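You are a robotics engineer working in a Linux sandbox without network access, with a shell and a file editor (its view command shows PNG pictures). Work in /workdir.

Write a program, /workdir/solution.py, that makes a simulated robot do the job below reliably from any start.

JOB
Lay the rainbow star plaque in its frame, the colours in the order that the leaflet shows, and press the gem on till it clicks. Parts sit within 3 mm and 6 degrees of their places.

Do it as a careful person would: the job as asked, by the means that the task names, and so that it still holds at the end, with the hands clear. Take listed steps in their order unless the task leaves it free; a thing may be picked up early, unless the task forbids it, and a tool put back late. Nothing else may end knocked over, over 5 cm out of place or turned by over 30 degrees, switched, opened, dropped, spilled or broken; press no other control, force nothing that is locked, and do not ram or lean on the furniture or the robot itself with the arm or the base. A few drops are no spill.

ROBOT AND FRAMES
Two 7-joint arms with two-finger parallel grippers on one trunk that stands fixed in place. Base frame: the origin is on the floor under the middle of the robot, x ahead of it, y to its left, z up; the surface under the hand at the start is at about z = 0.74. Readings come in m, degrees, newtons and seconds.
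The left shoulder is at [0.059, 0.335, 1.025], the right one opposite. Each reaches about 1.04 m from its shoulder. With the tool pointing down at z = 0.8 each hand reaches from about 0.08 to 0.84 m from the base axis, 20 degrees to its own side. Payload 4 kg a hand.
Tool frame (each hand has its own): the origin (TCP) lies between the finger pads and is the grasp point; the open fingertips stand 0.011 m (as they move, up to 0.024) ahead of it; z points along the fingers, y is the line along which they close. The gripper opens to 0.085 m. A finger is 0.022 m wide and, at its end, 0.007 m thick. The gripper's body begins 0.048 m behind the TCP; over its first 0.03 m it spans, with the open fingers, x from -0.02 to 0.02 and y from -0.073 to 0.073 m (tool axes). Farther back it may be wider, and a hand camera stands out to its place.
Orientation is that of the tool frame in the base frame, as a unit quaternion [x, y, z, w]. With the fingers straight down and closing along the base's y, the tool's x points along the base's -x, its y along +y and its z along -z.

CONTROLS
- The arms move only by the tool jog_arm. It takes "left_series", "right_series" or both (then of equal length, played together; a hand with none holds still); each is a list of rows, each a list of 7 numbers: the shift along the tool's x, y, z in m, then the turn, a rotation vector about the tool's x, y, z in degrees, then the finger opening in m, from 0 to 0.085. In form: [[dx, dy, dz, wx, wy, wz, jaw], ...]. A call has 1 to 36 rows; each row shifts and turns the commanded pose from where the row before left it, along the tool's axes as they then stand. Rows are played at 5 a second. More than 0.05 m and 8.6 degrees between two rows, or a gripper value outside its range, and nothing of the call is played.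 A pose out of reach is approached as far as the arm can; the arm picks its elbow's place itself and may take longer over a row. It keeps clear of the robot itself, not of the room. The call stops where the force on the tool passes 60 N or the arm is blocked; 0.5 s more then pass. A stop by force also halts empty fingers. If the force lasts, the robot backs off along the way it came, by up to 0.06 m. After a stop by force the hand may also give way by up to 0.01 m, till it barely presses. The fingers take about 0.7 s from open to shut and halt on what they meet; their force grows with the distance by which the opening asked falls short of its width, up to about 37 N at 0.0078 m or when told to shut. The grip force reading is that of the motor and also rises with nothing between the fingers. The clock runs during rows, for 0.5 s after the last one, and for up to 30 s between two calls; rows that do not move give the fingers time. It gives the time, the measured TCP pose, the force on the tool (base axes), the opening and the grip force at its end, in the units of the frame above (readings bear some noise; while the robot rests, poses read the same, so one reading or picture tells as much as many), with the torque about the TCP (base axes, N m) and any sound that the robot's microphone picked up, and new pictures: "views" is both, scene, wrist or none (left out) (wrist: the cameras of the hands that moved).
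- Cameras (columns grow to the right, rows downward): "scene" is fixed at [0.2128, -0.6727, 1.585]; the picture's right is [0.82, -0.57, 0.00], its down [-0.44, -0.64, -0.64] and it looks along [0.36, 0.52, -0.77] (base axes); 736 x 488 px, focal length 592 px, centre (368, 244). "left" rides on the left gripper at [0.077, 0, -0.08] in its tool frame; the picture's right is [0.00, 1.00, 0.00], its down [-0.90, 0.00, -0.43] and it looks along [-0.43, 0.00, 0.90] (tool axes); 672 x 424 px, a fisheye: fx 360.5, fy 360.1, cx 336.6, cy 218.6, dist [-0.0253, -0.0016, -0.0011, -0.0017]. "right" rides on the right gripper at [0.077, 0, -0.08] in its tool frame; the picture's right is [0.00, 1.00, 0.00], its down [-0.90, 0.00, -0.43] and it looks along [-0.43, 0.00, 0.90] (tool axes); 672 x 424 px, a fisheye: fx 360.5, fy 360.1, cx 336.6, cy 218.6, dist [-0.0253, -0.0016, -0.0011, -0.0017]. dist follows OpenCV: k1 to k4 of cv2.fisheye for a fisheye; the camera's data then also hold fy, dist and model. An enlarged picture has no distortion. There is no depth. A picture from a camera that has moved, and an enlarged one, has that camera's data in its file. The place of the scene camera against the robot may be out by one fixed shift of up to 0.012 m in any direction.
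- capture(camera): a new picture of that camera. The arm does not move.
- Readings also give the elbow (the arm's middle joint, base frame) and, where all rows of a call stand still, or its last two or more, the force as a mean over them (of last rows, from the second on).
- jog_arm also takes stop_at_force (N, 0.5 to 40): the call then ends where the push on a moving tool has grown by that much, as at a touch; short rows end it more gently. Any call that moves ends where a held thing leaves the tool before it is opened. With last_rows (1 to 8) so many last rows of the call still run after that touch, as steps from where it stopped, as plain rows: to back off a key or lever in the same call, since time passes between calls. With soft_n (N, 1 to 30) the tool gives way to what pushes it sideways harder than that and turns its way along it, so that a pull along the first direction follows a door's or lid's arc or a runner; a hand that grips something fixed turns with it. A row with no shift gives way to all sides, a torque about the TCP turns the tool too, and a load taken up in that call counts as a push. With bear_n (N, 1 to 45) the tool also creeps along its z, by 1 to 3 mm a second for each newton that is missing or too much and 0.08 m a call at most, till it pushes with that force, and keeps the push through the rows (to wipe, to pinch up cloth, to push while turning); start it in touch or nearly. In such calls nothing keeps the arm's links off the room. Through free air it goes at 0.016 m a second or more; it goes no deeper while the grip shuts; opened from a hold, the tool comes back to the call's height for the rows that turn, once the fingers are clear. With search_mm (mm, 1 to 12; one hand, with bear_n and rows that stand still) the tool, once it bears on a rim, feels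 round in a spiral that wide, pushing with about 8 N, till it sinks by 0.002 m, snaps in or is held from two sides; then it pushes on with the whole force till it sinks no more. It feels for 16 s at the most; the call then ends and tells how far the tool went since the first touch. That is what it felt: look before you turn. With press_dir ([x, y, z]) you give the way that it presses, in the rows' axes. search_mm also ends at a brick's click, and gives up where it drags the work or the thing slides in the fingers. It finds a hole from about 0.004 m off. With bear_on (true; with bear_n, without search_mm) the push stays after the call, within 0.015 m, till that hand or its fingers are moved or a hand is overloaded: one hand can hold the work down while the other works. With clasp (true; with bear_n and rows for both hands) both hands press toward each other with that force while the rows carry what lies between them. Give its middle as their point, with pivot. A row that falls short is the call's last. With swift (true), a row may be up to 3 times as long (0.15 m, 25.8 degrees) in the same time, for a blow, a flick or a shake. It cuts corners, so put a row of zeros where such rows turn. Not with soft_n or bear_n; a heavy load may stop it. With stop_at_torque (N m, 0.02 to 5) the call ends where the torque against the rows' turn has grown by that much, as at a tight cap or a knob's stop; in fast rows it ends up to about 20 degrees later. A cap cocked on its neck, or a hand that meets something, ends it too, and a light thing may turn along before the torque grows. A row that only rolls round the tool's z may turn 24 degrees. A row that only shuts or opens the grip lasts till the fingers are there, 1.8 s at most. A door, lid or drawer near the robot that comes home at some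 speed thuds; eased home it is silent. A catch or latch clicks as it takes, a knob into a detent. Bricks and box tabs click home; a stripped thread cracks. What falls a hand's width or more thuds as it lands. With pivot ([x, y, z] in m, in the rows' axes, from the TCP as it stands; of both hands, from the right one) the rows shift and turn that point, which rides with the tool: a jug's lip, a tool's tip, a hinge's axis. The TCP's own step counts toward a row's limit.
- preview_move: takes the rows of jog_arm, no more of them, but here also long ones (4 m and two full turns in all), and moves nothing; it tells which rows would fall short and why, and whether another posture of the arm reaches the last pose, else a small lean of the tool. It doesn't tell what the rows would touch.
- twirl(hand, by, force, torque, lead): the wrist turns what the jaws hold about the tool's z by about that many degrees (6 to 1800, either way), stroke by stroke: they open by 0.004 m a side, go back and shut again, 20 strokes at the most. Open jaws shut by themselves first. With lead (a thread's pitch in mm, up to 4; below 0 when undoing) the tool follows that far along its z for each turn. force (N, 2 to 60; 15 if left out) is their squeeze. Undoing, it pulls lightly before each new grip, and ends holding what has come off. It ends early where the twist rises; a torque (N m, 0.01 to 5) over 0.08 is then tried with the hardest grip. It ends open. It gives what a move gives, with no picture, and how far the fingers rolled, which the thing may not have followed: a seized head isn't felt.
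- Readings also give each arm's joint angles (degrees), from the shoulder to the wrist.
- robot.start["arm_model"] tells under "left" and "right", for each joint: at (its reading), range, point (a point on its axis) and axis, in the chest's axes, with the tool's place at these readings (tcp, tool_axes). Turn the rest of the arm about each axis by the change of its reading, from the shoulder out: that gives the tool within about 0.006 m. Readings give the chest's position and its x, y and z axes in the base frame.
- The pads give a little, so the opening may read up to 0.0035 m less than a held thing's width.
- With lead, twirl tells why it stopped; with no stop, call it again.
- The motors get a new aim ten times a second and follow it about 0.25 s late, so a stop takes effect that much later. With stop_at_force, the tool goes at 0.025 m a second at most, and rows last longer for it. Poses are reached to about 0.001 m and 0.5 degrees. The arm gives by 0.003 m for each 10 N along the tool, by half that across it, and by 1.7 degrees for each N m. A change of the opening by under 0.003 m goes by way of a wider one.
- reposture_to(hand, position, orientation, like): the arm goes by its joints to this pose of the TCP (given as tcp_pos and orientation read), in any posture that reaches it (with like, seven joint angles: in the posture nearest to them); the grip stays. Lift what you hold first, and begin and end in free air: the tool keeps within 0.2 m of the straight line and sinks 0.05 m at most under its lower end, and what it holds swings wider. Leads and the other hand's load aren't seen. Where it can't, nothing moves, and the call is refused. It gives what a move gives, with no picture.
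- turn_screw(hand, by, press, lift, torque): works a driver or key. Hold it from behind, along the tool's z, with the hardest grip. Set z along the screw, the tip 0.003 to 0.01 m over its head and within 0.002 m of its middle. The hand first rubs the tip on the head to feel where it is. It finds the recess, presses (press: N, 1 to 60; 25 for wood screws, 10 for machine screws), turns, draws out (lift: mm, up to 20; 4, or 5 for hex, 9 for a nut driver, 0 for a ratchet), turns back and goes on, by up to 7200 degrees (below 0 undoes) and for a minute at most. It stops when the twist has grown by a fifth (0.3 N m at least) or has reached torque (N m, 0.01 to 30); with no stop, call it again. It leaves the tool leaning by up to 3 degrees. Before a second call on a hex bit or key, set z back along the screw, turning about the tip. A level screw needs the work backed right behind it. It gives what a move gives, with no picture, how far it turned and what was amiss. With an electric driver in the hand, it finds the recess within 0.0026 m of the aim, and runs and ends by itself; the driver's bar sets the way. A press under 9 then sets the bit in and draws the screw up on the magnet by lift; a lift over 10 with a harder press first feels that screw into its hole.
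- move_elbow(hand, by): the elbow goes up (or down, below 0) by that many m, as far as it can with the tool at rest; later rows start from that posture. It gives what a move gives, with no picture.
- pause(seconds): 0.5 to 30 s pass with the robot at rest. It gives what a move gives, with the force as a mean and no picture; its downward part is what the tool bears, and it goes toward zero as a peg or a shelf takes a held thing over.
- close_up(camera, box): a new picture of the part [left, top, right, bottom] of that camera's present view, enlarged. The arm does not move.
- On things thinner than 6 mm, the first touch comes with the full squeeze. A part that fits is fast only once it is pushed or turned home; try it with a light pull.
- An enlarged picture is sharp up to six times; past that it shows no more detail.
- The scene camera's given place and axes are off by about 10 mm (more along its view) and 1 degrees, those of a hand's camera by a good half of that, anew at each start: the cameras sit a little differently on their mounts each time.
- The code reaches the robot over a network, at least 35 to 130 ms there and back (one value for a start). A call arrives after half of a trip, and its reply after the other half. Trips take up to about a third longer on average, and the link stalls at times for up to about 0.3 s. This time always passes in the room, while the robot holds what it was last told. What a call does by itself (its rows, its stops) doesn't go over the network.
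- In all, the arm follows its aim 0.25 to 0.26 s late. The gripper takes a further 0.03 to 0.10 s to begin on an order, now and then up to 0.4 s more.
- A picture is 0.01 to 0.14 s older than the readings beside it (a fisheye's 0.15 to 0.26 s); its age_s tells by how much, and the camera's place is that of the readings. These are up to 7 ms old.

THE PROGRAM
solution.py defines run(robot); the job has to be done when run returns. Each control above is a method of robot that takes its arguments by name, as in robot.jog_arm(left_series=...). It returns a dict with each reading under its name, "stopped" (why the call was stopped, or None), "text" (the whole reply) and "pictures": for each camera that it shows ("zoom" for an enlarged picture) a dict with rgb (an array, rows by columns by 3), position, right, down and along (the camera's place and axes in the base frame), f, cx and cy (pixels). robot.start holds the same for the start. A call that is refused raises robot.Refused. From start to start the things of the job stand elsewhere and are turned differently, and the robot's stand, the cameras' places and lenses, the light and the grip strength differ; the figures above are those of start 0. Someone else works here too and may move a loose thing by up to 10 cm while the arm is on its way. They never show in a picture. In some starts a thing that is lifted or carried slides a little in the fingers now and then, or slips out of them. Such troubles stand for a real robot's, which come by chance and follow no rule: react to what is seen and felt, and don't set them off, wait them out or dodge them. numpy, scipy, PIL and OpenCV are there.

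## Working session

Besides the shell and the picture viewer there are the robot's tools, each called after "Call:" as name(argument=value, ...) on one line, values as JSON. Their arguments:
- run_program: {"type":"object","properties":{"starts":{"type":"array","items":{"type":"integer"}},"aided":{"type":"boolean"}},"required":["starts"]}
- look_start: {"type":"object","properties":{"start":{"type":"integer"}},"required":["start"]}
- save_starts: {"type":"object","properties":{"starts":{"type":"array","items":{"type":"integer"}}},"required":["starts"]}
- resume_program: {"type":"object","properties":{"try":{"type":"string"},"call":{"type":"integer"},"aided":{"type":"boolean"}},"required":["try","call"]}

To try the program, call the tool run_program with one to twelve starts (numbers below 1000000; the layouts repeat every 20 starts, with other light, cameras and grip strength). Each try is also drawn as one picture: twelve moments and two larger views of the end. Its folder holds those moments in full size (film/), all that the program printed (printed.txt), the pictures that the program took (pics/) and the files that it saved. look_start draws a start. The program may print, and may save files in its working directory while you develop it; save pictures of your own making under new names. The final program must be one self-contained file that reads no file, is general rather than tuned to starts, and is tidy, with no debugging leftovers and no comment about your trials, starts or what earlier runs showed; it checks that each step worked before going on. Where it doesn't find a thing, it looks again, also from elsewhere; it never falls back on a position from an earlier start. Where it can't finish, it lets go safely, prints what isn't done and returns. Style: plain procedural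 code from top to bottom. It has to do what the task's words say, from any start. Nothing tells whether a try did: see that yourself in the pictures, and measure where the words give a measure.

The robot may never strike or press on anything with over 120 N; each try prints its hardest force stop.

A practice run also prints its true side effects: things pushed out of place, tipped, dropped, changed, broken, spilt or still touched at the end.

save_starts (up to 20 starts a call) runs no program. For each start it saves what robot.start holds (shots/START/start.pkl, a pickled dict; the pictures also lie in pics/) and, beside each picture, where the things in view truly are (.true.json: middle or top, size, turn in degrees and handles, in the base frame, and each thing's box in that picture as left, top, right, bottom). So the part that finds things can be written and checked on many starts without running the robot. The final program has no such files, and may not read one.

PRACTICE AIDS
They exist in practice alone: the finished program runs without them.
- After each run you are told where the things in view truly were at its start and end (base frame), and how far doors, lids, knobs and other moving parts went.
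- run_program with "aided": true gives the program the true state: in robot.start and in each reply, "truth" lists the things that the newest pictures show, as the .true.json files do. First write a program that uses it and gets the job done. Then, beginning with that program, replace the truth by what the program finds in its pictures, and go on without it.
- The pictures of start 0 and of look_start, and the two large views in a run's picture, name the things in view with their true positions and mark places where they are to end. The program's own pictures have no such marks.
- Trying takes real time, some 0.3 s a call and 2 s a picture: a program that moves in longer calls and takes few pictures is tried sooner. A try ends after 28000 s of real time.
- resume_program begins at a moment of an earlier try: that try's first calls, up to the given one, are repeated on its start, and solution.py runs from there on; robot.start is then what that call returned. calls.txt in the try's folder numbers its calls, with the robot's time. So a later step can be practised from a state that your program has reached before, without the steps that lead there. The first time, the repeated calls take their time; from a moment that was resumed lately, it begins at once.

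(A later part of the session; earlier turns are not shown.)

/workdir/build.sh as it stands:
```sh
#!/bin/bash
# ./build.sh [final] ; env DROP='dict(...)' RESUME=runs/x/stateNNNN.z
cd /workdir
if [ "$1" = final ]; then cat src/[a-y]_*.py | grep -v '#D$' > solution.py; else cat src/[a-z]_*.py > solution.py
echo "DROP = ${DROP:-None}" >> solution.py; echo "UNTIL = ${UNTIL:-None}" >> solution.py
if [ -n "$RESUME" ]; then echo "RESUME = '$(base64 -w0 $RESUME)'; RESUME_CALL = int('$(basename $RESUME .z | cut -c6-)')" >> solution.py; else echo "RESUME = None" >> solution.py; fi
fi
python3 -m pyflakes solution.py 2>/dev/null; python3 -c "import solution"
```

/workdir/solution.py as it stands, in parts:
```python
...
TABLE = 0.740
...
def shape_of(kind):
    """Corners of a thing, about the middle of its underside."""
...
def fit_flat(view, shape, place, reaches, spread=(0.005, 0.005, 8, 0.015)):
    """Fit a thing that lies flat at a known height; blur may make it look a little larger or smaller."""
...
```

```bash
cd /workdir && sed -n 800,1180p solution.py
```

```text
def survey(job, spots):
    views = []
    for arm, spot in itertools.product(job.arms, spots):
        travel(job, arm, survey_pose(arm, *spot), jaw=0.0, look=True)
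        views.append(arm.view)
    return views


def same_side_first(job, place):
    """A newly found place of the frame, turned so that its six sides count as they did before."""
    return np.r_[place[:2], TABLE, job.frame[3] + wrap(place[3] - job.frame[3], 60)]


def locate_frame(job, views):
    for view in views:
        place = find_frame(view)
        if place is not None and not printed(view, job.leaflets, place):
            job.frame = same_side_first(job, place)
            return True
    return False


def seek_frame(job):
    for spot in SURVEY_SPOTS[::-1] + SEARCH_SPOTS:
        for arm in sorted(job.arms, key=lambda arm: arm is not job.busy):
            travel(job, arm, survey_pose(arm, *spot), jaw=0.0, look=True)
            if locate_frame(job, [arm.view]):
                return
    raise Mishap("the frame is nowhere to be seen")


def note_parts(job, found):
    """Let newly seen parts replace what was known of them; the best sighting of each counts."""
    for part in sorted(found, key=lambda part: part.score):
        job.parts = [old for old in job.parts
                     if gap(old.place, part.place) > 0.022 and (old.kind != part.kind or old.kind == "white")] + [part]


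def forget(job, part):
    job.parts = [other for other in job.parts if other is not part]


def map_scenery(job, views):
    """Note the leaflets, the parts, the bare table and whatever else stands about."""
    job.leaflets = [leaflet for view in views for leaflet in find_leaflets(view, job.frame)]
    job.parts = []
    note_parts(job, [part for view in views for part in find_parts(view, job.frame, job.leaflets)])
    masks = [plan_view(view, TABLE + 0.008)[1] for view in views]
    clutter = np.all([mask["strong"] | mask["dark"] for mask in masks], 0).astype(np.uint8)
    bare = np.any([mask["grey"] for mask in masks], 0).astype(np.uint8)
    for kind, place in [("frame", job.frame)] + [(part.kind, part.place) for part in job.parts]:
        outline = (placed(shape_of(kind)[-1], place)[:, None, :2] + polygon(0.02, 8)).reshape(-1, 2) - MAP_ORIGIN
        fill(clutter, outline, PLAN_STEP, 0)
        fill(bare, outline, PLAN_STEP, 1)
    clutter = cv2.dilate(cv2.morphologyEx(clutter, cv2.MORPH_OPEN, disc(2)), disc(2))
    grid = map_grid(MAP_STEP, TABLE)
    job.bare, clutter = (cv2.resize(layer, grid.shape[1::-1], interpolation=cv2.INTER_NEAREST)
                         for layer in (bare, clutter))
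    job.scenery = TABLE + 0.03 * clutter
    for leaflet in job.leaflets:
        along, away, _, width = leaflet_axes(leaflet)
        across, depth = (grid - leaflet[0]) @ along, (grid - leaflet[0]) @ away + 0.006
        rise = np.clip(depth / np.tan(np.radians(LEAFLET_LEAN)), 0, LEAFLET_HEIGHT)
        under = (abs(across - width / 2) < width / 2 + 0.008) & (depth < LEAFLET_DEPTH)
        job.scenery = np.maximum(job.scenery, TABLE + rise * under)


def lay_out_slots(job, views):
    """Read the leaflet and list the places to fill, in the order of its steps."""
    readings = [read_colours(view, leaflet) for view in views for leaflet in find_leaflets(view, job.frame)]
    evenness, colours = max(readings, default=(0, None))
    if evenness < 0.65:
        return False
    corners = [("white", WHITE_RADIUS, FLOOR, 30 - 60 * k, 90) for k in range(6)]
    star = [(colour, STAR_RADIUS, FLOOR, -60 * k, 0) for k, colour in enumerate(colours)]
    job.slots = [SimpleNamespace(kind=kind, angle=angle, actual=None, tries=0,
                                 place=np.r_[heading(angle)[:2] * radius, z - TABLE, angle + twist])
                 for kind, radius, z, angle, twist in corners + star + [("pink", 0, FLOOR + HEIGHT["red"], 0, 0)]]
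    return True


def viewpoint(job, arm, target, swing, tilt):
    """A free pose from which the hand camera looks at the target, as near that swing and tilt as may be."""
    heights, points = height_map(job), hand_points(0.085, 0.085)
    inward = -heading(bearing(target - arm.shoulder))
    choices = itertools.product((0, 0.025, 0.05, 0.075), range(-24, 25, 6))
    for back, lean in sorted(choices, key=lambda choice: choice[0] / 0.003 + abs(choice[1] - tilt)):
        pose = with_swing(arm, target, swing, lean)
        pose[:3] += back * inward - tool_axes(pose) @ (arm.camera_place + arm.camera_axes @ [0, -0.02, 0.22])
        if reachable(arm, pose) and strain(job, arm, pose) < 3 and clearance(heights, points, pose) > 0.02:
            return pose
    return None


def look_at(job, arm, target, angles):
    """Views of a target from those of the given swings and tilts that can be had."""
    views = []
    for swing, tilt in angles:
        pose = viewpoint(job, arm, target, swing, tilt)
        if pose is not None:
            travel(job, arm, pose, jaw=0.085, look=True)
            views.append(arm.view)
    return views


def fit_mount(job, arm, sightings):
    """Fit the camera's mounting and the frame's place to several views of it. True if they all agree."""
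    shape = shape_of("frame")
    middle = np.median([place[:2] for _, place in sightings], 0)
    angle = job.frame[3] + wrap(sightings[0][1][3] - job.frame[3], 60)
    edges = [find_edges(view, placed(shape, np.r_[place[:3], angle + wrap(place[3] - angle, 60)]), 0.0015)
             for view, place in sightings]

    def errors(numbers):
        arm.mount = numbers[3:] / 1000
        corners = placed(shape, np.r_[numbers[:2] / 1000, TABLE, numbers[2]])
        return np.concatenate([misfit(seen, corners) for seen in edges] + [numbers[3:] / 30])

    numbers = np.r_[middle * 1000, angle, arm.mount * 1000]
    for tolerance in (3.0, 0.8, 0.4, 0.4):
        numbers = least_squares(errors, numbers, loss="cauchy", f_scale=tolerance).x
        arm.mount, frame = numbers[3:] / 1000, np.r_[numbers[:2] / 1000, TABLE, numbers[2]]
        if tolerance < 1:
            edges = [find_edges(view, placed(shape, frame), 0.0015) for view, _ in sightings]
    shares = [(abs(misfit(seen, placed(shape, frame))) < 0.5).sum() / seen.sought for seen in edges]
    if sum(share > 0.7 for share in shares) < 4:
        arm.mount = np.zeros(6)
        return False
    job.frame = frame
    return True


def calibrate(job, arm):
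    """Find how the hand camera really sits, from views of the frame all round."""
    for extra in (0, 20, 40):
        angles = np.array([(20, 22), (40, 0), (100, 0), (180, -12), (250, 0)]) + [extra, 0]
        sightings = [(view, find_frame(view)) for view in look_at(job, arm, np.r_[job.frame[:2], RIM], angles)]
        sightings = [(view, place) for view, place in sightings if place is not None]
        if len(sightings) >= 4 and fit_mount(job, arm, sightings):
            return
        seek_frame(job)
    raise Mishap(f"the {arm.hand} hand's camera can't be calibrated")


def get_bearings(job):
    """Survey the table, calibrate the hand cameras and read the leaflet."""
    for arm in job.arms:
        if arm.pose is None:
            straighten(job, arm)
    views = survey(job, SURVEY_SPOTS)
    for view in views[::len(SURVEY_SPOTS)]:
        balance_white(view)
    if not locate_frame(job, views[::-1]):
        seek_frame(job)
    map_scenery(job, views)
    for arm in job.arms[::-1]:
        calibrate(job, arm)
    map_scenery(job, views)
    if not (lay_out_slots(job, views) or any(lay_out_slots(job, survey(job, [spot])) for spot in SEARCH_SPOTS)):
        raise Mishap("the leaflet can't be read")


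def fit_frame(job, view, guess):
    """Fit the frame, first together with the tiles in it, since they may hide much of its rim."""

    def bodies(numbers):
        place = np.insert(numbers, 2, TABLE)
        return [placed(shape_of("frame"), place)] + [corners[:1] for corners in seated_bodies(job, place)]

    held = [held_corners(view.arm.load) @ view.tool.T + view.tcp] if view.arm.load else []
    numbers = np.delete(guess, 2)
    for reaches in ((0.005, 0.003), (0.002,)):
        hiding = held + seated_bodies(job, np.insert(numbers, 2, TABLE))
        views = [masked(view, hiding, corners[0, 0, 2]) for corners in bodies(numbers)]
        numbers = fit_bodies(views, bodies, numbers, [0.005, 0.005, 8], reaches)[0]
    return fit_flat(views[0], shape_of("frame"), np.insert(numbers, 2, TABLE), (0.001, 0.001), (0.0004, 0.0004, 1, 0.003))


def track_frame(job, view):
    """Bring the frame's place up to date from a near view. False if it can't be made out there."""
    place, share = fit_frame(job, view, job.frame)
    found = find_frame(view) if share < 0.8 else None
    if found is not None:
        refit = fit_frame(job, view, same_side_first(job, found))
        place, share = refit if refit[1] > share + 0.05 else (place, share)
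    if share > 0.45:
        job.frame = place
    return share > 0.45


# ---------------------------------------------------------------- planning a grasp

def grip_pose(arm, grip, place, flip):
    """The pose in which the hand holds, with this grip, a part that is at this place."""
    pose = np.array([0, 0, 0, place[3] + grip.angle + flip, grip.tilt, 0], float)
    tip = place[:3] + heading(pose[3]) * grip.shift + [0, 0, grip.height]
    pose[:3] = tip - fingertip(grip.width) * tool_axes(pose)[:, 2]
    return unwound(arm, pose)


def list_grips(kind):
    """Ways to hold a flat-lying part that are exact enough for the frame: across the gem, on a tile's flat sides."""
    gem = kind == "pink"
    shifts = [0] if gem else np.arange(-3, 4) * 0.002
    for angle, tilt, shift in itertools.product(range(0, 180, 30) if gem else (30, -30), range(-24, 25, 4), shifts):
        sag = 0.011 * np.sin(np.radians(abs(tilt)))
        yield SimpleNamespace(angle=angle, tilt=tilt, width=GEM_WIDTH if gem else TILE_WIDTH,
                              height=sag + (0.0018 if gem else HEIGHT[kind] - 0.0078 - sag / 3),
                              shift=0 if gem else shift + np.sign(tilt) * sag,
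                              cost=(abs(tilt) / 12) ** 1.5 + abs(shift) / 0.008)


def strain(job, arm, pose):
    """The cost of a pose near the end of the arm's reach, or like one that the arm has balked at."""
    balks = sum(arm is other and gap(pose, failed) < 0.04 and abs(pose[3] - failed[3]) < 20
                for other, failed in job.balked)
    return max(0.0, stretch(arm, pose) - REACH[1] + 0.025) / 0.02 + 3 * balks


def can_hover(arm, pose):
    return reachable(arm, pose) and reachable(arm, raised(pose, HOVER))


def plan_move(job, part, slot):
    """The cheapest arm and grip that take a part straight into its slot, or None."""
    heights, goal, plans = height_map(job, without=part), within(job.frame, slot.place), []
    for arm, grip, flip in itertools.product(job.arms, list_grips(part.kind), (0, 180)):
        pick, points = grip_pose(arm, grip, part.place, flip), hand_points(grip.width, grip.width + PICK_GAP + 0.004)
        if not can_hover(arm, pick) or clearance(heights, points, pick) < 0.001:
            continue
        for put in (grip_pose(arm, grip, goal, 0), grip_pose(arm, grip, goal, 180)):
            drop = 0.0012 - clearance(heights, hand_points(grip.width, grip.width + LET_GO_GAP, 0.002), put)
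            if can_hover(arm, put) and drop <= MOST_DROP.get(part.kind, 0.0105):
                winding = abs(np.diff([swing_of(arm, pose) for pose in (arm.pose, pick, put)])).sum()
                cost = (grip.cost + strain(job, arm, pick) + strain(job, arm, put) + (arm is not job.busy) * 0.4
                        + max(0.0, drop - 0.002) / 0.005 + winding / 400)
                plans.append(SimpleNamespace(arm=arm, width=grip.width, jaw=grip.width + PICK_GAP, pick=pick, put=put,
                                             axes=turn("z", part.place[3]), cost=cost))
    return min(plans, key=lambda plan: plan.cost, default=None)


def closing_lines(kind):
    """Directions, in a part's own axes, along which the fingers can close on it, with its width and a cost."""
    lines = [(np.array([0, 0, 1.0]), HEIGHT[kind], 1.0)]
    if kind == "pink":
        return lines + [(heading(angle), GEM_WIDTH, 0.0) for angle in range(0, 180, 15)]
    return lines + [(heading(60), TILE_WIDTH, 0.0), (heading(120), TILE_WIDTH, 0.0),
                    (heading(0), 2 * TILE[0, 0], 2.5), (heading(90), 2 * TILE[2, 1], 2.0)]


def list_pinches(kind, middle, axes, skews):
    """Ways to get a part, however it lies, between the pads. A skewed one turns the part as the fingers close."""
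    hull = ConvexHull(posed(kind, 0, np.eye(3)).reshape(-1, 3)).equations
    grid = np.mgrid[-15:16, -10:11, -7:8].reshape(3, -1).T * [0.002, 0.002, HEIGHT[kind] / 15]
    upwards = np.array([tool_axes([0, 0, 0, 0, *lean])[2] for lean in LEANS])
    shifts, depths = np.mgrid[-15:16:3, -14:11:2].reshape(2, -1, 1) / 1000

    def inside(points):
        return (points @ hull[:, :3].T + hull[:, 3]).max(1) < 0

    def covered(points):
        return (abs(points[:, 0] - shifts) < 0.011) & (points[:, 2] < depths)

    body = grid[inside(grid)]
    for line, width, price in closing_lines(kind):
        half, patch = line * (width / 2 - 0.0015), body[abs(body @ line) < 0.001]
        patch = patch[inside(patch + half) & inside(patch - half)]
        for side, skew, tilt in itertools.product((1, -1), skews, range(-42, 43, 6)):
            across = axes @ line * side
            pose = np.r_[middle, bearing(across) - 90, tilt, np.degrees(np.arcsin(across[2].clip(-1, 1))) + skew]
            if abs(pose[5]) > 35:
                continue
            tool = tool_axes(pose)
            into_tool, held = axes.T @ tool, tool @ tool_axes(pose - [0, 0, 0, 0, 0, skew]).T @ axes
            bites = np.min([covered((patch + end) @ into_tool).mean(1) for end in (half, -half)], 0) * HEIGHT[kind]
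            cost = (price + (abs(tilt) / 20) ** 1.5 + (pose[5] / 20) ** 2 + abs(skew) / 8
                    + slant(kind, upwards @ (held[:, 2] @ tool)).min() / 8)
            points = body @ into_tool
            for bite, shift, depth, gripped in zip(bites, shifts[:, 0], depths[:, 0], covered(points)):
                if bite > 0.002:
                    low, high = points[gripped, 1].min() - 0.001, points[gripped, 1].max() + 0.001
                    pick = moved(pose, tool @ [shift, (low + high) / 2, depth - fingertip(width)])
                    total = cost + abs(shift) / 0.006 + 2.5 * abs(0.009 / bite - 1)
                    for room, extra in ((PICK_GAP, 0.0), (PICK_GAP / 2, 1.5)):
                        yield SimpleNamespace(width=width, jaw=round(max(width, high - low) + room, 3), pick=pick,
                                              put=None, axes=held, cost=total + extra)


def plan_lift(job, kind, middle, axes, without=None):
    """The cheapest grasp that lifts a part, however it lies, so that it can be set down flat. None if there is none."""
    heights, plans = height_map(job, without), []
    for skews in ([0], [-26, -13, 13, 26]):
        for pinch in sorted(list_pinches(kind, middle, axes, skews), key=lambda pinch: pinch.cost):
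            if any(plan.cost < pinch.cost for plan in plans):
                break
            points = hand_points(pinch.width, pinch.jaw + 0.001)
            if all(clearance(heights, points, raised(pinch.pick, up)) > 0.0005 for up in (0, 0.01, 0.03)):
                for arm in job.arms:
                    pick = unwound(arm, pinch.pick)
                    cost = (pinch.cost + strain(job, arm, pick) + (arm is not job.busy) * 0.4
                            + abs(swing_of(arm, pick) - swing_of(arm, arm.pose)) / 200)
                    if can_hover(arm, pick):
                        plans.append(SimpleNamespace(**dict(vars(pinch), arm=arm, pick=pick, cost=cost)))
        if any(plan.cost < 8 for plan in plans):
            break
    return min(plans, key=lambda plan: plan.cost, default=None)


# ---------------------------------------------------------------- handling
# A load is the held part: its kind, its width between the fingers, and its middle and axes in the tool's axes.

def held_corners(load, slip=np.zeros(6)):
    """Corners of the held part in tool axes, after a slip: a shift and a turn in degrees about its middle."""
    axes = Rotation.from_rotvec(slip[3:], degrees=True).as_matrix() @ load.axes
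    return posed(load.kind, load.middle + slip[:3], axes)


def pose_for(arm, place, yaw):
    """The pose, near this yaw, that sets the held part flat at a place."""
    load = arm.load
    tilt = np.degrees(np.arctan2(-load.axes[0, 2], -load.axes[2, 2]))
    twist = bearing(tool_axes([0, 0, 0, 0, tilt, 0]) @ load.axes[:, 0])
    pose = np.array([0, 0, 0, yaw + wrap(place[3] - twist - yaw, 30 if load.kind == "pink" else 180), tilt, 0])
    return moved(pose, place[:3] - tool_axes(pose) @ held_corners(load)[-1].mean(0))


def check_load(arm):
    if arm.load is None or opening(arm) < 0.008:
        arm.load = None
        raise Mishap("the part left the fingers")


def hoist(job, arm):
    """Lift the held part to where it clears the frame and the other parts."""
    lowest = (held_corners(arm.load) @ tool_axes(arm.pose)[2]).min() + arm.pose[2]
    move(job, arm, raised(arm.pose, max(CARRY - lowest, 0.015) / np.cos(np.radians(arm.pose[5]))))
    check_load(arm)


def grasp(job, plan, kind, middle, axes):
    """Come down on a part from above its planned pose, grip it and lift it."""
    arm, pick = plan.arm, plan.pick
    tips = hand_points(plan.width, plan.width) @ tool_axes(pick)[2] + pick[2]
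    above = posed(kind, middle, axes)[..., 2].max() + 0.006 - tips.min()
    move(job, arm, raised(pick, max(above, 0.04)), raised(pick, above), jaw=plan.jaw)
    if feel(job, arm, pick, pace=0.002) < 0.003:
        set_jaw(job, arm, 0.0)
    if arm.jaw or abs(opening(arm) - plan.width) > (0.006 if plan.put is None else 0.002):
        if plan.put is None:
            job.balked.append((arm, pick))
        raise Mishap("the fingers didn't close on the part")
    tcp, tool = measured(arm)
    squared = tool_axes(np.r_[pick[:4], np.degrees(np.arctan2(-tool[2, 0], -tool[2, 2])), pick[5]])
    arm.load = SimpleNamespace(kind=kind, width=plan.width, middle=(middle - tcp) @ tool * [1, 0, 1],
                               axes=squared.T @ plan.axes)
    job.parts = [part for part in job.parts if part.kind != kind or gap(part.place, middle) > 0.02]
    hoist(job, arm)


def middle_and_axes(part):
    return part.place[:3] + [0, 0, HEIGHT[part.kind] / 2], turn("z", part.place[3])


def pick_up(job, part, slot):
    """Look at a flat-lying part from close by, grip it and lift it. Returns the plan that was used."""
    seen_by = None
    for looks in itertools.count():
        plan = plan_move(job, part, slot) or plan_lift(job, part.kind, *middle_and_axes(part), without=part)
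        if plan is None:
            forget(job, part)
            raise Mishap(f"the {part.kind} part is out of reach")
        arm = plan.arm
        above = arm is seen_by and gap(plan.pick, arm.pose) < 0.03 and abs(plan.pick[3:] - arm.pose[3:]).max() < 25
        if not above:
            travel(job, arm, raised(plan.pick, HOVER), jaw=plan.jaw, look=True)
        if above or looks == 3:
            grasp(job, plan, part.kind, *middle_and_axes(part))
            return plan
        found, seen_by = find_parts(arm.view, job.frame, job.leaflets), arm
        forget(job, part)
        note_parts(job, found)
```

```bash
cd /workdir && sed -n 1180,1530p solution.py
```

```text
        note_parts(job, found)
        same = [other for other in found if other.kind == part.kind and gap(other.place, part.place) < 0.13]
        if not same:
            raise Mishap(f"the {part.kind} part isn't where it was")
        part = min(same, key=lambda other: gap(other.place, part.place))


def let_go(job, arm, push=None):
    """Open, push the part home with one finger if asked, rise and take a picture."""
    set_jaw(job, arm, opening(arm) + LET_GO_GAP)
    arm.load = None
    if push is not None:
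        pose = raised(arm.pose, 0.0015)
        move(job, arm, moved(pose, push), moved(pose, 0.7 * push), pace=0.0015)
    move(job, arm, raised(arm.pose, 0.025))
    move(job, arm, raised(arm.pose, HOVER - 0.025), jaw=0.085, look=True)


def plan_rest(job, arm):
    """A pose that sets the held part down, as flat as may be, on bare table where both hands can reach it."""
    load, heights = arm.load, height_map(job)
    points = hand_points(load.width, load.width + LET_GO_GAP)
    free = cv2.distanceTransform(((heights < TABLE + 0.001) & (job.bare > 0)).astype(np.uint8), cv2.DIST_L2, 3)
    spots = map_grid(0.02, TABLE).reshape(-1, 3)
    crowding = np.maximum(0, 0.065 - free[::20, ::20].ravel() * MAP_STEP)
    spots = spots[np.argsort(np.hypot(spots[:, 0] - 0.5, spots[:, 1] - job.frame[1] / 2) + 10 * crowding)[:40]]
    leans = sorted(LEANS, key=lambda lean: slant(load.kind, tool_axes([0, 0, 0, 0, *lean])[2] @ load.axes[:, 2])
                   + 0.1 * np.hypot(*lean))
    swings = sorted(range(20, 330, 30), key=lambda swing: abs(swing - swing_of(arm, arm.pose)))
    for lean, swing in itertools.product(leans, swings):
        for spot in spots:
            pose = with_swing(arm, spot, swing, *lean)
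            corners = held_corners(load).reshape(-1, 3) @ tool_axes(pose).T
            pose = moved(pose, -np.r_[corners[:, :2].mean(0), corners[:, 2].min()])
            if can_hover(arm, pose) and strain(job, arm, pose) < 1 and clearance(heights, points, pose) > -0.003:
                if can_follow(job, arm, raised(pose, HOVER), pose):
                    return pose
                break
    raise Mishap("there is no room to set the part down")


def put_aside(job, arm):
    """Set the held part down on the table, see where it lies, and take the hand away."""
    pose = plan_rest(job, arm)
    travel(job, arm, raised(pose, HOVER))
    check_load(arm)
    move(job, arm, raised(pose, 0.018))
    feel(job, arm, raised(pose, -0.008))
    let_go(job, arm)
    note_parts(job, find_parts(arm.view, job.frame, job.leaflets))
    park(job)


def measure_load(arm):
    """Find in the newest picture how the held part sits in the fingers. False if it can't be made out."""
    view, load = arm.view, arm.load
    spread = [0.003, 0.0006, 0.0004, 0.1, 2, 0.1] if load.kind == "pink" else [0.003, 0.0006, 0.0015, 0.2, 4, 1.0]

    def fit(x, z, pitch):
        return fit_bodies([view], lambda slip: [held_corners(load, slip) @ view.tool.T + view.tcp],
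                          [x, 0, z, 0, pitch, 0], spread, (0.003, 0.0015, 0.001, 0.0006))

    slip, share = fit(0, 0, 0)
    if share < 0.75:
        starts = itertools.product((-0.006, 0, 0.006), (0, 0.004), (-20, -10, 0, 10, 20))
        slip, share = max((fit(*start) for start in starts), key=lambda found: found[1])
    if share > 0.5:
        load.middle = load.middle + slip[:3]
        load.axes = Rotation.from_rotvec(slip[3:], degrees=True).as_matrix() @ load.axes
    return share > 0.5


# ---------------------------------------------------------------- laying the parts

def shifted(slot, outward, sideways=0.0):
    """A place beside a slot's own, in the frame's axes."""
    return slot.place + np.r_[heading(slot.angle) * outward + heading(slot.angle + 90) * sideways, 0]


def line_up(job, arm, place, yaw):
    """Hold the part over a place in the frame, look, and return the pose that would set it there."""
    for _ in range(4):
        goal = within(job.frame, place)
        travel(job, arm, raised(pose_for(arm, goal, yaw), CARRY - goal[2]), look=True)
        check_load(arm)
        if not measure_load(arm):
            raise Mishap("the part has shifted in the fingers")
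        if not track_frame(job, arm.view):
            raise Mishap("the frame isn't where it was")
        pose = pose_for(arm, within(job.frame, place), yaw)
        if not reachable(arm, pose, slack=1):
            raise Mishap("this grip no longer suits the slot")
        if gap(pose, arm.pose) < 0.008 and max(abs(pose[3:] - arm.pose[3:])) < 6:
            return pose
    raise Mishap("the frame doesn't stay put")


def lower_tile(job, arm, slot, yaw):
    """Lower the held tile into its slot by touch. Returns how far it then hangs above the floor."""
    white = slot.kind == "white"
    points = hand_points(arm.load.width, arm.load.width + LET_GO_GAP)
    for outward, sideways in np.array(NUDGES[:2] if white else NUDGES) / 1000:
        pose = line_up(job, arm, shifted(slot, outward - (0.004 if white else 0.0002), sideways), yaw)
        drop = max(0.0018, 0.0012 - clearance(height_map(job), points, pose))
        if drop > MOST_DROP.get(slot.kind, 0.0105) + 0.002:
            raise Mishap("this grip no longer suits the slot")
        # A star tile passes the pin and its tall neighbours farther out, and moves in above the white tiles.
        wide = moved(pose, heading(job.frame[3] + slot.angle) * 0.0022)
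        way = [raised(pose, 0.018)] if white else [raised(wide, 0.032), raised(wide, 0.0185), raised(pose, 0.0165)]
        move(job, arm, way[0], pace=0.008)
        short = feel(job, arm, *way[1:], raised(pose, drop))
        check_load(arm)
        if short < min(0.0015, 0.009 - drop) or not short:
            return drop
        hoist(job, arm)
    raise Mishap(f"the {slot.kind} tile doesn't go in")


def insert_tile(job, arm, slot, yaw):
    """Set the held tile in, ease it toward the rim to leave room for the rest, and let go."""
    drop = lower_tile(job, arm, slot, yaw)
    if slot.kind == "white":
        side = np.sign(np.sin(np.radians(2 * (arm.pose[3] + 90 - job.frame[3] - slot.angle))))
        place, push = shifted(slot, -0.0006, -0.002 * side), heading(job.frame[3] + slot.angle + 30 * side) * 0.008
    else:
        place, push = shifted(slot, 0.0014), None
    move(job, arm, raised(pose_for(arm, within(job.frame, place), yaw), drop), pace=0.001)
    let_go(job, arm, push)


def press_gem(job, arm, slot, yaw):
    """Thread the gem on the pin, feeling round for it if need be, and press till it clicks."""
    for _ in range(3):
        pose = line_up(job, arm, slot.place, yaw)
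        move(job, arm, raised(pose, 0.012), pace=0.008)
        feel(job, arm, raised(pose, -0.001), pace=0.001)
        for force in (10, 18, 28):
            short = measured(arm)[0][2] - pose[2]
            if job.clicked or arm.load is None or short > (0.009 if force == 10 else 0.003):
                break
            search = {"search_mm": 3} if short > 0.003 else {}
            play(job, arm, [arm.pose] * 8, bear_n=force, press_dir=(-tool_axes(arm.pose)[2]).tolist(), **search)
            resume_from_reading(arm)
        if job.clicked:
            slot.actual = slot.place
            let_go(job, arm)
            return
        check_load(arm)
        hoist(job, arm)
    raise Mishap("the gem doesn't click on")


def seat(job, slot, place):
    """Count a slot as filled if a tile at this place, given in the base frame, sits well in it."""
    actual = relative(job.frame, place)
    stars = any(other.actual is not None for other in job.slots if other.kind != "white")
    limit = 0.002 if slot.kind == "white" and not stars else 0.0028
    fits = (gap(actual, slot.place) < limit and abs(actual[2] - slot.place[2]) < 0.002
            and abs(wrap(actual[3] - slot.place[3], 180)) < 5)
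    if fits:
        slot.actual = actual
    return fits


def inspect(job, view, slot):
    """Check in a view whether a tile sits well in its slot, and note the slot as filled or empty."""
    guess = within(job.frame, shifted(slot, 0 if slot.kind == "white" else 0.001))
    view = masked(view, seated_bodies(job, job.frame), FLOOR + HEIGHT[slot.kind])
    place, share = fit_flat(view, shape_of(slot.kind)[:1], guess, (0.002, 0.001, 0.0006))
    slot.actual = None
    return share > 0.6 and seat(job, slot, place)


# ---------------------------------------------------------------- putting things right

def bodies_of(job, kind):
    return table_bodies(job, kind) + seated_bodies(job, job.frame, kind)


def stray_spots(job, view, kind):
    """Where a view shows a kind's colour that no known part accounts for, the largest patch first."""
    evidence = stray_evidence(view, kind, bodies_of(job, kind), job.frame)
    blobs = sorted(blobs_in(evidence > 0, 60 if kind == "pink" else 110, 1500), key=np.sum, reverse=True)
    spots = [np.r_[MAP_ORIGIN + np.argwhere(blob).mean(0) * PLAN_STEP, RIM] for blob in blobs]
    return [spot for spot in spots if not printed(view, job.leaflets, spot)]


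def nearest_arm(job, spot):
    return min(job.arms, key=lambda arm: gap(arm.shoulder, spot) - 0.05 * (arm is job.busy))


def rescue(job, kind, spot):
    """Measure a part from three sides and, unless it lies well, set it down flat. True if it was moved."""
    arm = nearest_arm(job, spot)
    angles = [(30, 12), (140, 12), (250, 12)]
    views = look_at(job, arm, spot, angles if swing_of(arm, arm.pose) < 140 else angles[::-1])
    if len(views) < 2:
        return False
    evidence = [stray_evidence(view, kind, bodies_of(job, kind), job.frame) for view in views]
    middle, axes, share = fit_stray(views, evidence, kind, spot)
    place = np.r_[middle - axes[:, 2] * HEIGHT[kind] / 2, bearing(axes[:, 0])]
    if share < 0.57:
        return False
    if kind == "pink" and slant(kind, axes[2, 2]) < 20:
        if job.clicked and gap(place, job.frame) < 0.004:
            job.slots[-1].actual = job.slots[-1].place
            return False
        if abs(place[2] - TABLE) < 0.004 and gap(place, job.frame) > FRAME_OUTER + 0.025:
            note_parts(job, [SimpleNamespace(kind=kind, place=np.r_[place[:2], TABLE, 0], score=0)])
            return False
    if kind != "pink" and slant(kind, axes[2, 2]) < 5 and gap(place, job.frame) < FRAME_INNER:
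        if track_frame(job, views[-1]) and any(seat(job, slot, place) for slot in job.slots if slot.kind == kind):
            return False
    plan = plan_lift(job, kind, middle, axes)
    if plan is None:
        raise Mishap(f"the fingers can't get at the stray {kind} part")
    travel(job, plan.arm, raised(plan.pick, HOVER), jaw=plan.jaw)
    grasp(job, plan, kind, middle, axes)
    put_aside(job, plan.arm)
    return True


def view_frame(job):
    """A view of the frame from above, with its place and the parts round it brought up to date."""
    for _ in range(3):
        arm, before = nearest_arm(job, job.frame), job.frame
        for view in look_at(job, arm, np.r_[job.frame[:2], RIM], [(np.clip(swing_of(arm, arm.pose), 20, 100), -18)]):
            if not track_frame(job, view):
                seek_frame(job)
            elif gap(before, job.frame) < 0.004:
                note_parts(job, find_parts(view, job.frame, job.leaflets))
                return view
    raise Mishap("the frame can't be looked over")


def take_out_stray(job, view):
    """Take one part off the frame that a view shows lying on it out of place. False if there is none."""
    strays = [(kind, spot) for kind in HEIGHT if kind == "white" or not bodies_of(job, kind)
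              for spot in stray_spots(job, view, kind) if gap(spot, job.frame) < FRAME_OUTER + 0.04]
    return any(rescue(job, kind, spot) for kind, spot in strays)


def tidy_frame(job):
    """Look the frame over till it holds nothing but tiles that sit well."""
    for _ in range(4):
        view = view_frame(job)
        if not take_out_stray(job, view):
            seated = [inspect(job, view, slot) for slot in job.slots[:-1] if slot.actual is not None]
            if all(seated) or not take_out_stray(job, view):
                return


def choose_part(job, kind):
    """A part of this kind that lies flat on the table. If none is known, the table is searched."""
    for spots in ([], SURVEY_SPOTS, SEARCH_SPOTS, SURVEY_SPOTS):
        views = survey(job, spots)
        note_parts(job, [part for view in views for part in find_parts(view, job.frame, job.leaflets)])
        if not any(part.kind == kind for part in job.parts):
            strays = [spot for view in views for spot in stray_spots(job, view, kind)
                      if job.bare[tuple(((spot[:2] - MAP_ORIGIN) / MAP_STEP).astype(int))]]
            for spot in sorted(strays, key=lambda spot: gap(spot, job.frame))[:4]:
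                if rescue(job, kind, spot) or any(part.kind == kind for part in job.parts):
                    break
        known = [part for part in job.parts if part.kind == kind]
        if known:
            return min(known, key=lambda part: gap(part.place, job.frame) - 0.01 * part.score)
    raise Mishap(f"no {kind} part is to be seen")


def lay_flat(job, kind):
    """Make sure that the next part of a kind lies flat and free. The gem may need several turns to get upright."""
    for _ in range(5 if kind == "pink" else 1):
        part = choose_part(job, kind)
        forget(job, part)
        if not rescue(job, kind, part.place[:3] + [0, 0, HEIGHT[kind] / 2]):
            return


def free_hand(job):
    """Set down whatever the working hand holds, look at the spot, and take the hand away."""
    arm = next((arm for arm in job.arms if arm.load), job.busy)
    if arm and arm.load:
        try:
            hoist(job, arm)
            put_aside(job, arm)
        finally:
            park(job)
    elif arm:
        set_jaw(job, arm, opening(arm) + LET_GO_GAP)
        above = raised(arm.pose, max(0, TABLE + 0.16 - arm.pose[2]))
        play(job, arm, path(arm, [above]) + [above] * 2, look=True)
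        note_parts(job, find_parts(arm.view, job.frame, job.leaflets))
        park(job)


# ---------------------------------------------------------------- the job

def fill_slot(job, slot):
    """Fetch a part and lay it in its slot, or set it where it is easier to take if no grip suits both places."""
    slot.tries, job.clicked = slot.tries + 1, False
    if slot.tries > (1 if slot.kind == "pink" else 3):
        lay_flat(job, slot.kind)
    plan = pick_up(job, choose_part(job, slot.kind), slot)
    if plan.put is None:
        put_aside(job, plan.arm)
    elif slot.kind == "pink":
        press_gem(job, plan.arm, slot, plan.put[3])
    else:
        insert_tile(job, plan.arm, slot, plan.put[3])
        if not (track_frame(job, plan.arm.view) and inspect(job, plan.arm.view, slot)):
            raise Mishap(f"the {slot.kind} tile doesn't seem to sit well")


def empty_slots(job):
    return [slot for slot in job.slots if slot.actual is None]


def run(robot):
    job = SimpleNamespace(robot=robot, arms=[make_arm(hand, robot.start) for hand in SIDE], busy=None,
                          frame=np.array([0, 0, TABLE, 0.0]), parts=[], slots=[], leaflets=[], balked=[],
                          clicked=False, scenery=map_grid(MAP_STEP, TABLE)[..., 2], bare=None)
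    mishaps, troubled = 0, False
    while mishaps < MOST_MISHAPS and (empty_slots(job) or not job.slots):
        try:
            if troubled:
                free_hand(job)
            if not job.slots:
                get_bearings(job)
            elif troubled or len(empty_slots(job)) == 1:
                tidy_frame(job)
            slot, troubled = next(iter(empty_slots(job)), None), False
            if slot is None or slot.tries == MOST_TRIES:
                break
            fill_slot(job, slot)
        except (Mishap, robot.Refused) as mishap:
            mishaps, troubled = mishaps + 1, True
    try:
        if troubled:
            free_hand(job)
        park(job)
    except (Mishap, robot.Refused) as mishap:
        print(f"The hand couldn't be taken clear: {mishap}")
    if not job.slots:
        print("Not done: the frame or the leaflet wasn't found, and nothing was laid.")
    elif empty_slots(job):
        missing = ", ".join("gem" if slot.kind == "pink" else slot.kind + " tile" for slot in empty_slots(job))
        print(f"Not done: still missing from the frame are {missing}.")
    else:
        print("Done: all twelve tiles lie in the frame and the gem has clicked on.")
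```

```bash
cd /workdir && grep -n '#D$' src/[a-y]_*.py | cut -c1-220; cat src/z_dev.py; cat dev/sumlog.py
```

```text
src/b_vision.py:216:    find_frame.q = (max(m[0] for m in matches), share)  #D
src/b_vision.py:290:                parts[-1].q = (overlap, share)  #D
src/b_vision.py:358:    note("  fits", sorted(round(fit[2], 2) for fit in fits)[-6:])  #D
src/c_motion.py:154:    _D.calls += 1  #D
src/c_motion.py:171:        log_move(job, arm, batch[-1], reached - position, drift, options)  #D
src/c_motion.py:232:    note("travel", arm.hand, len(route), round(room(route), 4))  #D
src/c_motion.py:246:    _D.calls += 1; note("straighten", arm.reading[arm.hand + "_joint angles"], (measured(arm)[0] - pose[:3]) * 1000)  #D
src/d_survey.py:88:    note("colours", evenness, colours)  #D
src/d_survey.py:136:    note("calibrate", arm.hand, numbers, np.array(shares))  #D
src/d_survey.py:172:    dump(job)  #D
src/d_survey.py:198:    note("frame", (place - job.frame)[[0, 1, 3]] * [1000, 1000, 1], round(share, 2))  #D
src/d_survey.py:199:    track_frame.q = share  #D
src/f_handle.py:42:    note("gripped", opening(arm), arm.reading[arm.hand + "_gripper_force"])  #D
src/f_handle.py:68:        note("plan", part.kind, part.place, arm.hand, plan.width, plan.pick, plan.put, round(plan.cost, 2))  #D
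src/f_handle.py:82:        note("seen", part.kind, part.place, part.q)  #D
src/f_handle.py:122:    note("aside", pose, slant(arm.load.kind, tool_axes(pose)[2] @ arm.load.axes[:, 2]))  #D
src/f_handle.py:142:    note("load", slip * [1000, 1000, 1000, 1, 1, 1], round(share, 2))  #D
src/f_handle.py:146:        note("load again", slip * [1000, 1000, 1000, 1, 1, 1], round(share, 2))  #D
src/f_handle.py:192:        note("lowered", slot.kind, np.array([outward, sideways]) * 1000, round(drop * 1000, 1), (measured(arm)[0] - pose[:3]) * 1000, bool(arm.reading["stopped"]))  #D
src/f_handle.py:218:        note("gem", (measured(arm)[0] - pose[:3]) * 1000, job.clicked)  #D
src/f_handle.py:226:            note("gem", force, (measured(arm)[0] - pose[:3]) * 1000, job.clicked)  #D
src/f_handle.py:253:    off = relative(job.frame, place) - slot.place  #D
src/f_handle.py:254:    note("inspect", slot.kind, slot.angle, off[:2] @ turn("z", slot.angle)[:2, :2] * 1000, round(off[3], 2), round(share, 2))  #D
src/g_run.py:31:    note("stray", kind, spot, middle, round(place[3]), round(slant(kind, axes[2, 2])), round(share, 2), truth_near(arm, middle))  #D
src/g_run.py:47:    note("lift", plan.arm.hand, plan.width, plan.pick, round(plan.cost, 2))  #D
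src/g_run.py:71:    note("tidy", strays)  #D
src/g_run.py:136:    provoke(job, plan.arm, slot)  #D
src/g_run.py:156:    troubled = restore(job)  #D
src/g_run.py:168:            keep(job)  #D
src/g_run.py:171:            note("MISHAP", mishap)  #D
src/g_run.py:172:            keep(job, True)  #D


import pickle, time, os
np.set_printoptions(suppress=True, linewidth=250, precision=3)
_D = SimpleNamespace(n=0, t=0, calls=0)
def note(*a):
    with open("log.txt", "a") as f:
        print(f"[{_D.calls} {_D.t:.0f}]", *a, file=f)
def log_move(job, arm, pose, err, drift, options):
    r = arm.reading
    _D.t = r["t"]; _D.calls += 1
    extra = [(k, v) for k, v in r.items() if k.startswith("sound") or "heard" in k]
    lines = [l for l in r["text"].split("\n") if not l.startswith(("t:", "left_", "right_", "chest", "left joints", "right joints"))]
    tag = ""
    if arm.view is not None:
        _D.n += 1; tag = f"VIEW{_D.n}"
        v = arm.view
        with open(f"v{_D.n:03d}.pkl", "wb") as f:
            pickle.dump(dict(hand=arm.hand, picture=v.picture, tcp=v.tcp, tool=v.tool, mount=arm.mount, cast=arm.cast, frame=job.frame,
                             load=None if not arm.load else dict(vars(arm.load)), truth=r.get("truth"), camera_place=arm.camera_place, camera_axes=arm.camera_axes,
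                             slots=[dict(vars(s)) for s in job.slots], leaflets=job.leaflets), f)
    note("  mv", arm.hand[0], pose, np.round(err * 1000, 1), np.round(np.degrees(drift), 1), "w", r[arm.hand + "_gripper_width"], "F", r[arm.hand + "_force"], "j7", r[arm.hand + "_joint angles"][6], "ez", r[arm.hand + "_elbow"][2], options or "", tag, "|".join(lines)[:260])
def dump(job):
    note("leaflets", [l[:, :2].round(3).ravel().tolist() for l in job.leaflets])
    for p in job.parts: note("part", p.kind, p.place, np.array(p.q))
    h = height_map(job)
    cv2.imwrite("heights.png", (np.sqrt((h - TABLE).clip(0) / 0.27) * 225 + 30 * job.bare)[::-1, ::-1].astype(np.uint8))
def truth_near(arm, middle):
    t = [e for e in arm.reading.get("truth") or [] if "tile" in e["name"] or "gem" in e["name"]]
    if not t: return ""
    e = min(t, key=lambda e: np.linalg.norm(np.array(e["centre"]) - middle))
    return f"TRUE {e['name'][:4]} {e['centre']} yaw {e['yaw']} tilt {e['tilt']}"
def keep(job, troubled=False):
    if UNTIL and sum(s.actual is not None for s in job.slots) >= UNTIL: raise Exception("until")
    arms = [dict(vars(a), view=None, lens=None, reading=None) for a in job.arms]
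    d = dict(vars(job), troubled=troubled, robot=None, arms=arms, busy=job.busy and job.busy.hand, balked=[], scenery=job.scenery.astype(np.float32))
    import zlib
    open(f"state{_D.calls:04d}.z", "wb").write(zlib.compress(pickle.dumps(d)))
def restore(job):
    if not RESUME: return False
    import zlib, base64
    d = pickle.loads(zlib.decompress(base64.b64decode(RESUME)))
    for a, old in zip(job.arms, d["arms"]):
        vars(a).update(old, reading=job.robot.start)
    vars(job).update(d, robot=job.robot, arms=job.arms, busy=next((a for a in job.arms if a.hand == d["busy"]), None))
    _D.calls = RESUME_CALL
    return d['troubled']
_make_arm = make_arm
def make_arm(hand, start):
    return _make_arm(hand, start) if not RESUME else SimpleNamespace(hand=hand)
def provoke(job, arm, slot):
    if not DROP or slot.tries > DROP.get("tries", 1) or arm.load is None or (DROP.get("kinds") and slot.kind not in DROP["kinds"]): return
    rng = np.random.default_rng([DROP["seed"], _D.calls, int(job.frame[0] * 1000)])
    if rng.random() > DROP["p"]: return
    for _ in range(200):
        xy = job.frame[:3] + heading(rng.uniform(0, 360)) * DROP["radius"] * rng.uniform() ** 0.6
        pose = with_swing(arm, np.r_[xy[:2], arm.pose[2] + rng.uniform(0, 0.02) + abs(DROP["lean"]) / 3000], np.clip(swing_of(arm, arm.pose) + rng.uniform(-60, 60), 20, 320),
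                          DROP.get("tilt") or np.clip(arm.pose[4] + rng.uniform(-1, 0.5) * DROP["lean"], -70, 30), rng.uniform(-0.7, 0.7) * DROP["lean"])
        if reachable(arm, pose) and clearance(height_map(job), hand_points(0.06, 0.06), pose) > 0.005:
            travel(job, arm, pose)
            set_jaw(job, arm, opening(arm) + 0.025)
            arm.load = None
            raise Mishap("PROVOKED " + slot.kind)
import sys,re,glob
for d in sys.argv[1:]:
    L=open(d+'/log.txt').read().split('\n'); out=[]; tidy=False
    for l in L:
        m=re.match(r'\[(\d+) (\d+)\] (.*)',l)
        if not m: continue
        t=re.sub(r'\s+',' ',m.group(3)).strip()
        if t.startswith('MISHAP'): out.append(f'\n !![{m.group(1)}] '+t[7:].replace("hand didn't get there: stopped in row",'')[:62]+';')
        elif t.startswith('lowered'):
            w=re.findall(r'-?\d+\.?\d*',t); tidy=False; out.append(t.split()[1][:2]+('X%.0f'%float(w[-1]) if t.endswith('True') else ''))
        elif t.startswith('tidy'): tidy=True; out.append('T%d'%t.count('array'))
        elif t.startswith('inspect'):
            w=[float(x) for x in re.findall(r'-?\d+\.?\d*',t)]
            if not tidy or w[4]<.75 or (w[1]**2+w[2]**2)**.5>(1.5 if 'white' in t else 2.5): out.append(('%s%d'%(t.split()[1][:2],w[0]) if tidy else '')+f'({w[1]:.1f},{w[2]:.1f},{w[3]:.0f}°,{w[4]})')
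        elif t.startswith('load again'): out.append('LOAD'+t[10:])
        elif t.startswith('stray'): out.append('STRAY '+re.sub(r'\[[^\]]*\] ','',t[6:],count=1))
        elif t.startswith('lift'): w=re.findall(r'-?\d+\.?\d*',t); out.append('lift(w%.3f t%.0f r%.0f c%s)'%(float(w[0]),float(w[5]),float(w[6]),w[7]))
        elif t.startswith('aside'): w=re.findall(r'-?\d+\.?\d*',t); out.append('aside(t%.0f r%.0f s%.0f)'%(float(w[4]),float(w[5]),float(w[6])))
        elif t.startswith('gem'): out.append(t)
        elif 'heard' in t: out.append('<'+t[t.index('heard')+7:].split('|')[0]+'>')
    print(d,L[-2][:12],' '.join(out)); print(open(d+'/printed.txt').read().strip().split('\n')[-1][:200])
```

```bash
cd /workdir && python3 - <<'EOF'
import re
p='src/d_survey.py'; s=open(p).read()
old='''    return fit_flat(views[0], shape_of("frame"), np.insert(numbers, 2, TABLE), (0.001, 0.001), (0.0004, 0.0004, 1, 0.003))
'''
new='''    place = np.insert(numbers, 2, TABLE)
    return fit_flat(views[0], shape_of("frame"), place, (0.001, 0.001), (0.0004, 0.0004, 1, 0.003))
'''
assert old in s; open(p,'w').write(s.replace(old,new))
p='src/g_run.py'; s=open(p).read()
old='''            mishaps, troubled = mishaps + 1, True
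'''
new='''            print(f"A step has to be begun again: {mishap}")
            mishaps, troubled = mishaps + 1, True
'''
assert old in s; open(p,'w').write(s.replace(old,new))
EOF
sed -n 150,190p src/g_run.py; ./build.sh final; awk 'length>120' solution.py; grep -n 'note(\|_D\b\|#D\|\.q\b' solution.py; python3 - <<'EOF'
import ast,collections
src=open('/workdir/solution.py').read(); t=ast.parse(src)
names=collections.Counter(n.id for n in ast.walk(t) if isinstance(n,ast.Name) and isinstance(n.ctx,ast.Load))
for n in t.body:
    if isinstance(n,ast.FunctionDef) and names[n.name]==0: print('unused fn',n.name)
    if isinstance(n,ast.Assign):
        for x in ast.walk(n.targets[0]):
            if isinstance(x,ast.Name) and names[x.id]==0: print('unused const',x.id)
    if isinstance(n,(ast.Import,ast.ImportFrom)):
        for a in n.names:
            if names[(a.asname or a.name)]==0: print('unused import',a.name)
import builtins,symtable
glob={n.name for n in t.body if isinstance(n,(ast.FunctionDef,ast.ClassDef))}|{x.id for n in t.body if isinstance(n,ast.Assign) for x in ast.walk(n.targets[0]) if isinstance(x,ast.Name)}|{(a.asname or a.name) for n in t.body if isinstance(n,(ast.Import,ast.ImportFrom)) for a in n.names}
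def walk(st):
    for s in st.get_symbols():
        if s.is_global() and s.is_referenced() and s.get_name() not in glob and not hasattr(builtins,s.get_name()): print('undefined',st.get_name(),s.get_name())
    for c in st.get_children(): walk(c)
walk(symtable.symtable(src,'s','exec'))
for f in t.body:
    if isinstance(f,ast.FunctionDef):
        st={n.id for n in ast.walk(f) if isinstance(n,ast.Name) and isinstance(n.ctx,ast.Store)}|{a.arg for a in f.args.args}
        ld={n.id for n in ast.walk(f) if isinstance(n,ast.Name) and isinstance(n.ctx,ast.Load)}
        if st-ld-{'_'}: print('unused local',f.name,st-ld-{'_'})
EOF
```

```text
def run(robot):
    job = SimpleNamespace(robot=robot, arms=[make_arm(hand, robot.start) for hand in SIDE], busy=None,
                          frame=np.array([0, 0, TABLE, 0.0]), parts=[], slots=[], leaflets=[], balked=[],
                          clicked=False, scenery=map_grid(MAP_STEP, TABLE)[..., 2], bare=None)
    mishaps, troubled = 0, False
    troubled = restore(job)  #D
    while mishaps < MOST_MISHAPS and (empty_slots(job) or not job.slots):
        try:
            if troubled:
                free_hand(job)
            if not job.slots:
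                get_bearings(job)
            elif troubled or len(empty_slots(job)) == 1:
                tidy_frame(job)
            slot, troubled = next(iter(empty_slots(job)), None), False
            if slot is None or slot.tries == MOST_TRIES:
                break
            keep(job)  #D
            fill_slot(job, slot)
        except (Mishap, robot.Refused) as mishap:
            note("MISHAP", mishap)  #D
            keep(job, True)  #D
            print(f"A step has to be begun again: {mishap}")
            mishaps, troubled = mishaps + 1, True
    try:
        if troubled:
            free_hand(job)
        park(job)
    except (Mishap, robot.Refused) as mishap:
        print(f"The hand couldn't be taken clear: {mishap}")
    if not job.slots:
        print("Not done: the frame or the leaflet wasn't found, and nothing was laid.")
    elif empty_slots(job):
        missing = ", ".join("gem" if slot.kind == "pink" else slot.kind + " tile" for slot in empty_slots(job))
        print(f"Not done: still missing from the frame are {missing}.")
    else:
        print("Done: all twelve tiles lie in the frame and the gem has clicked on.")
unused fn run
undefined top colour
```

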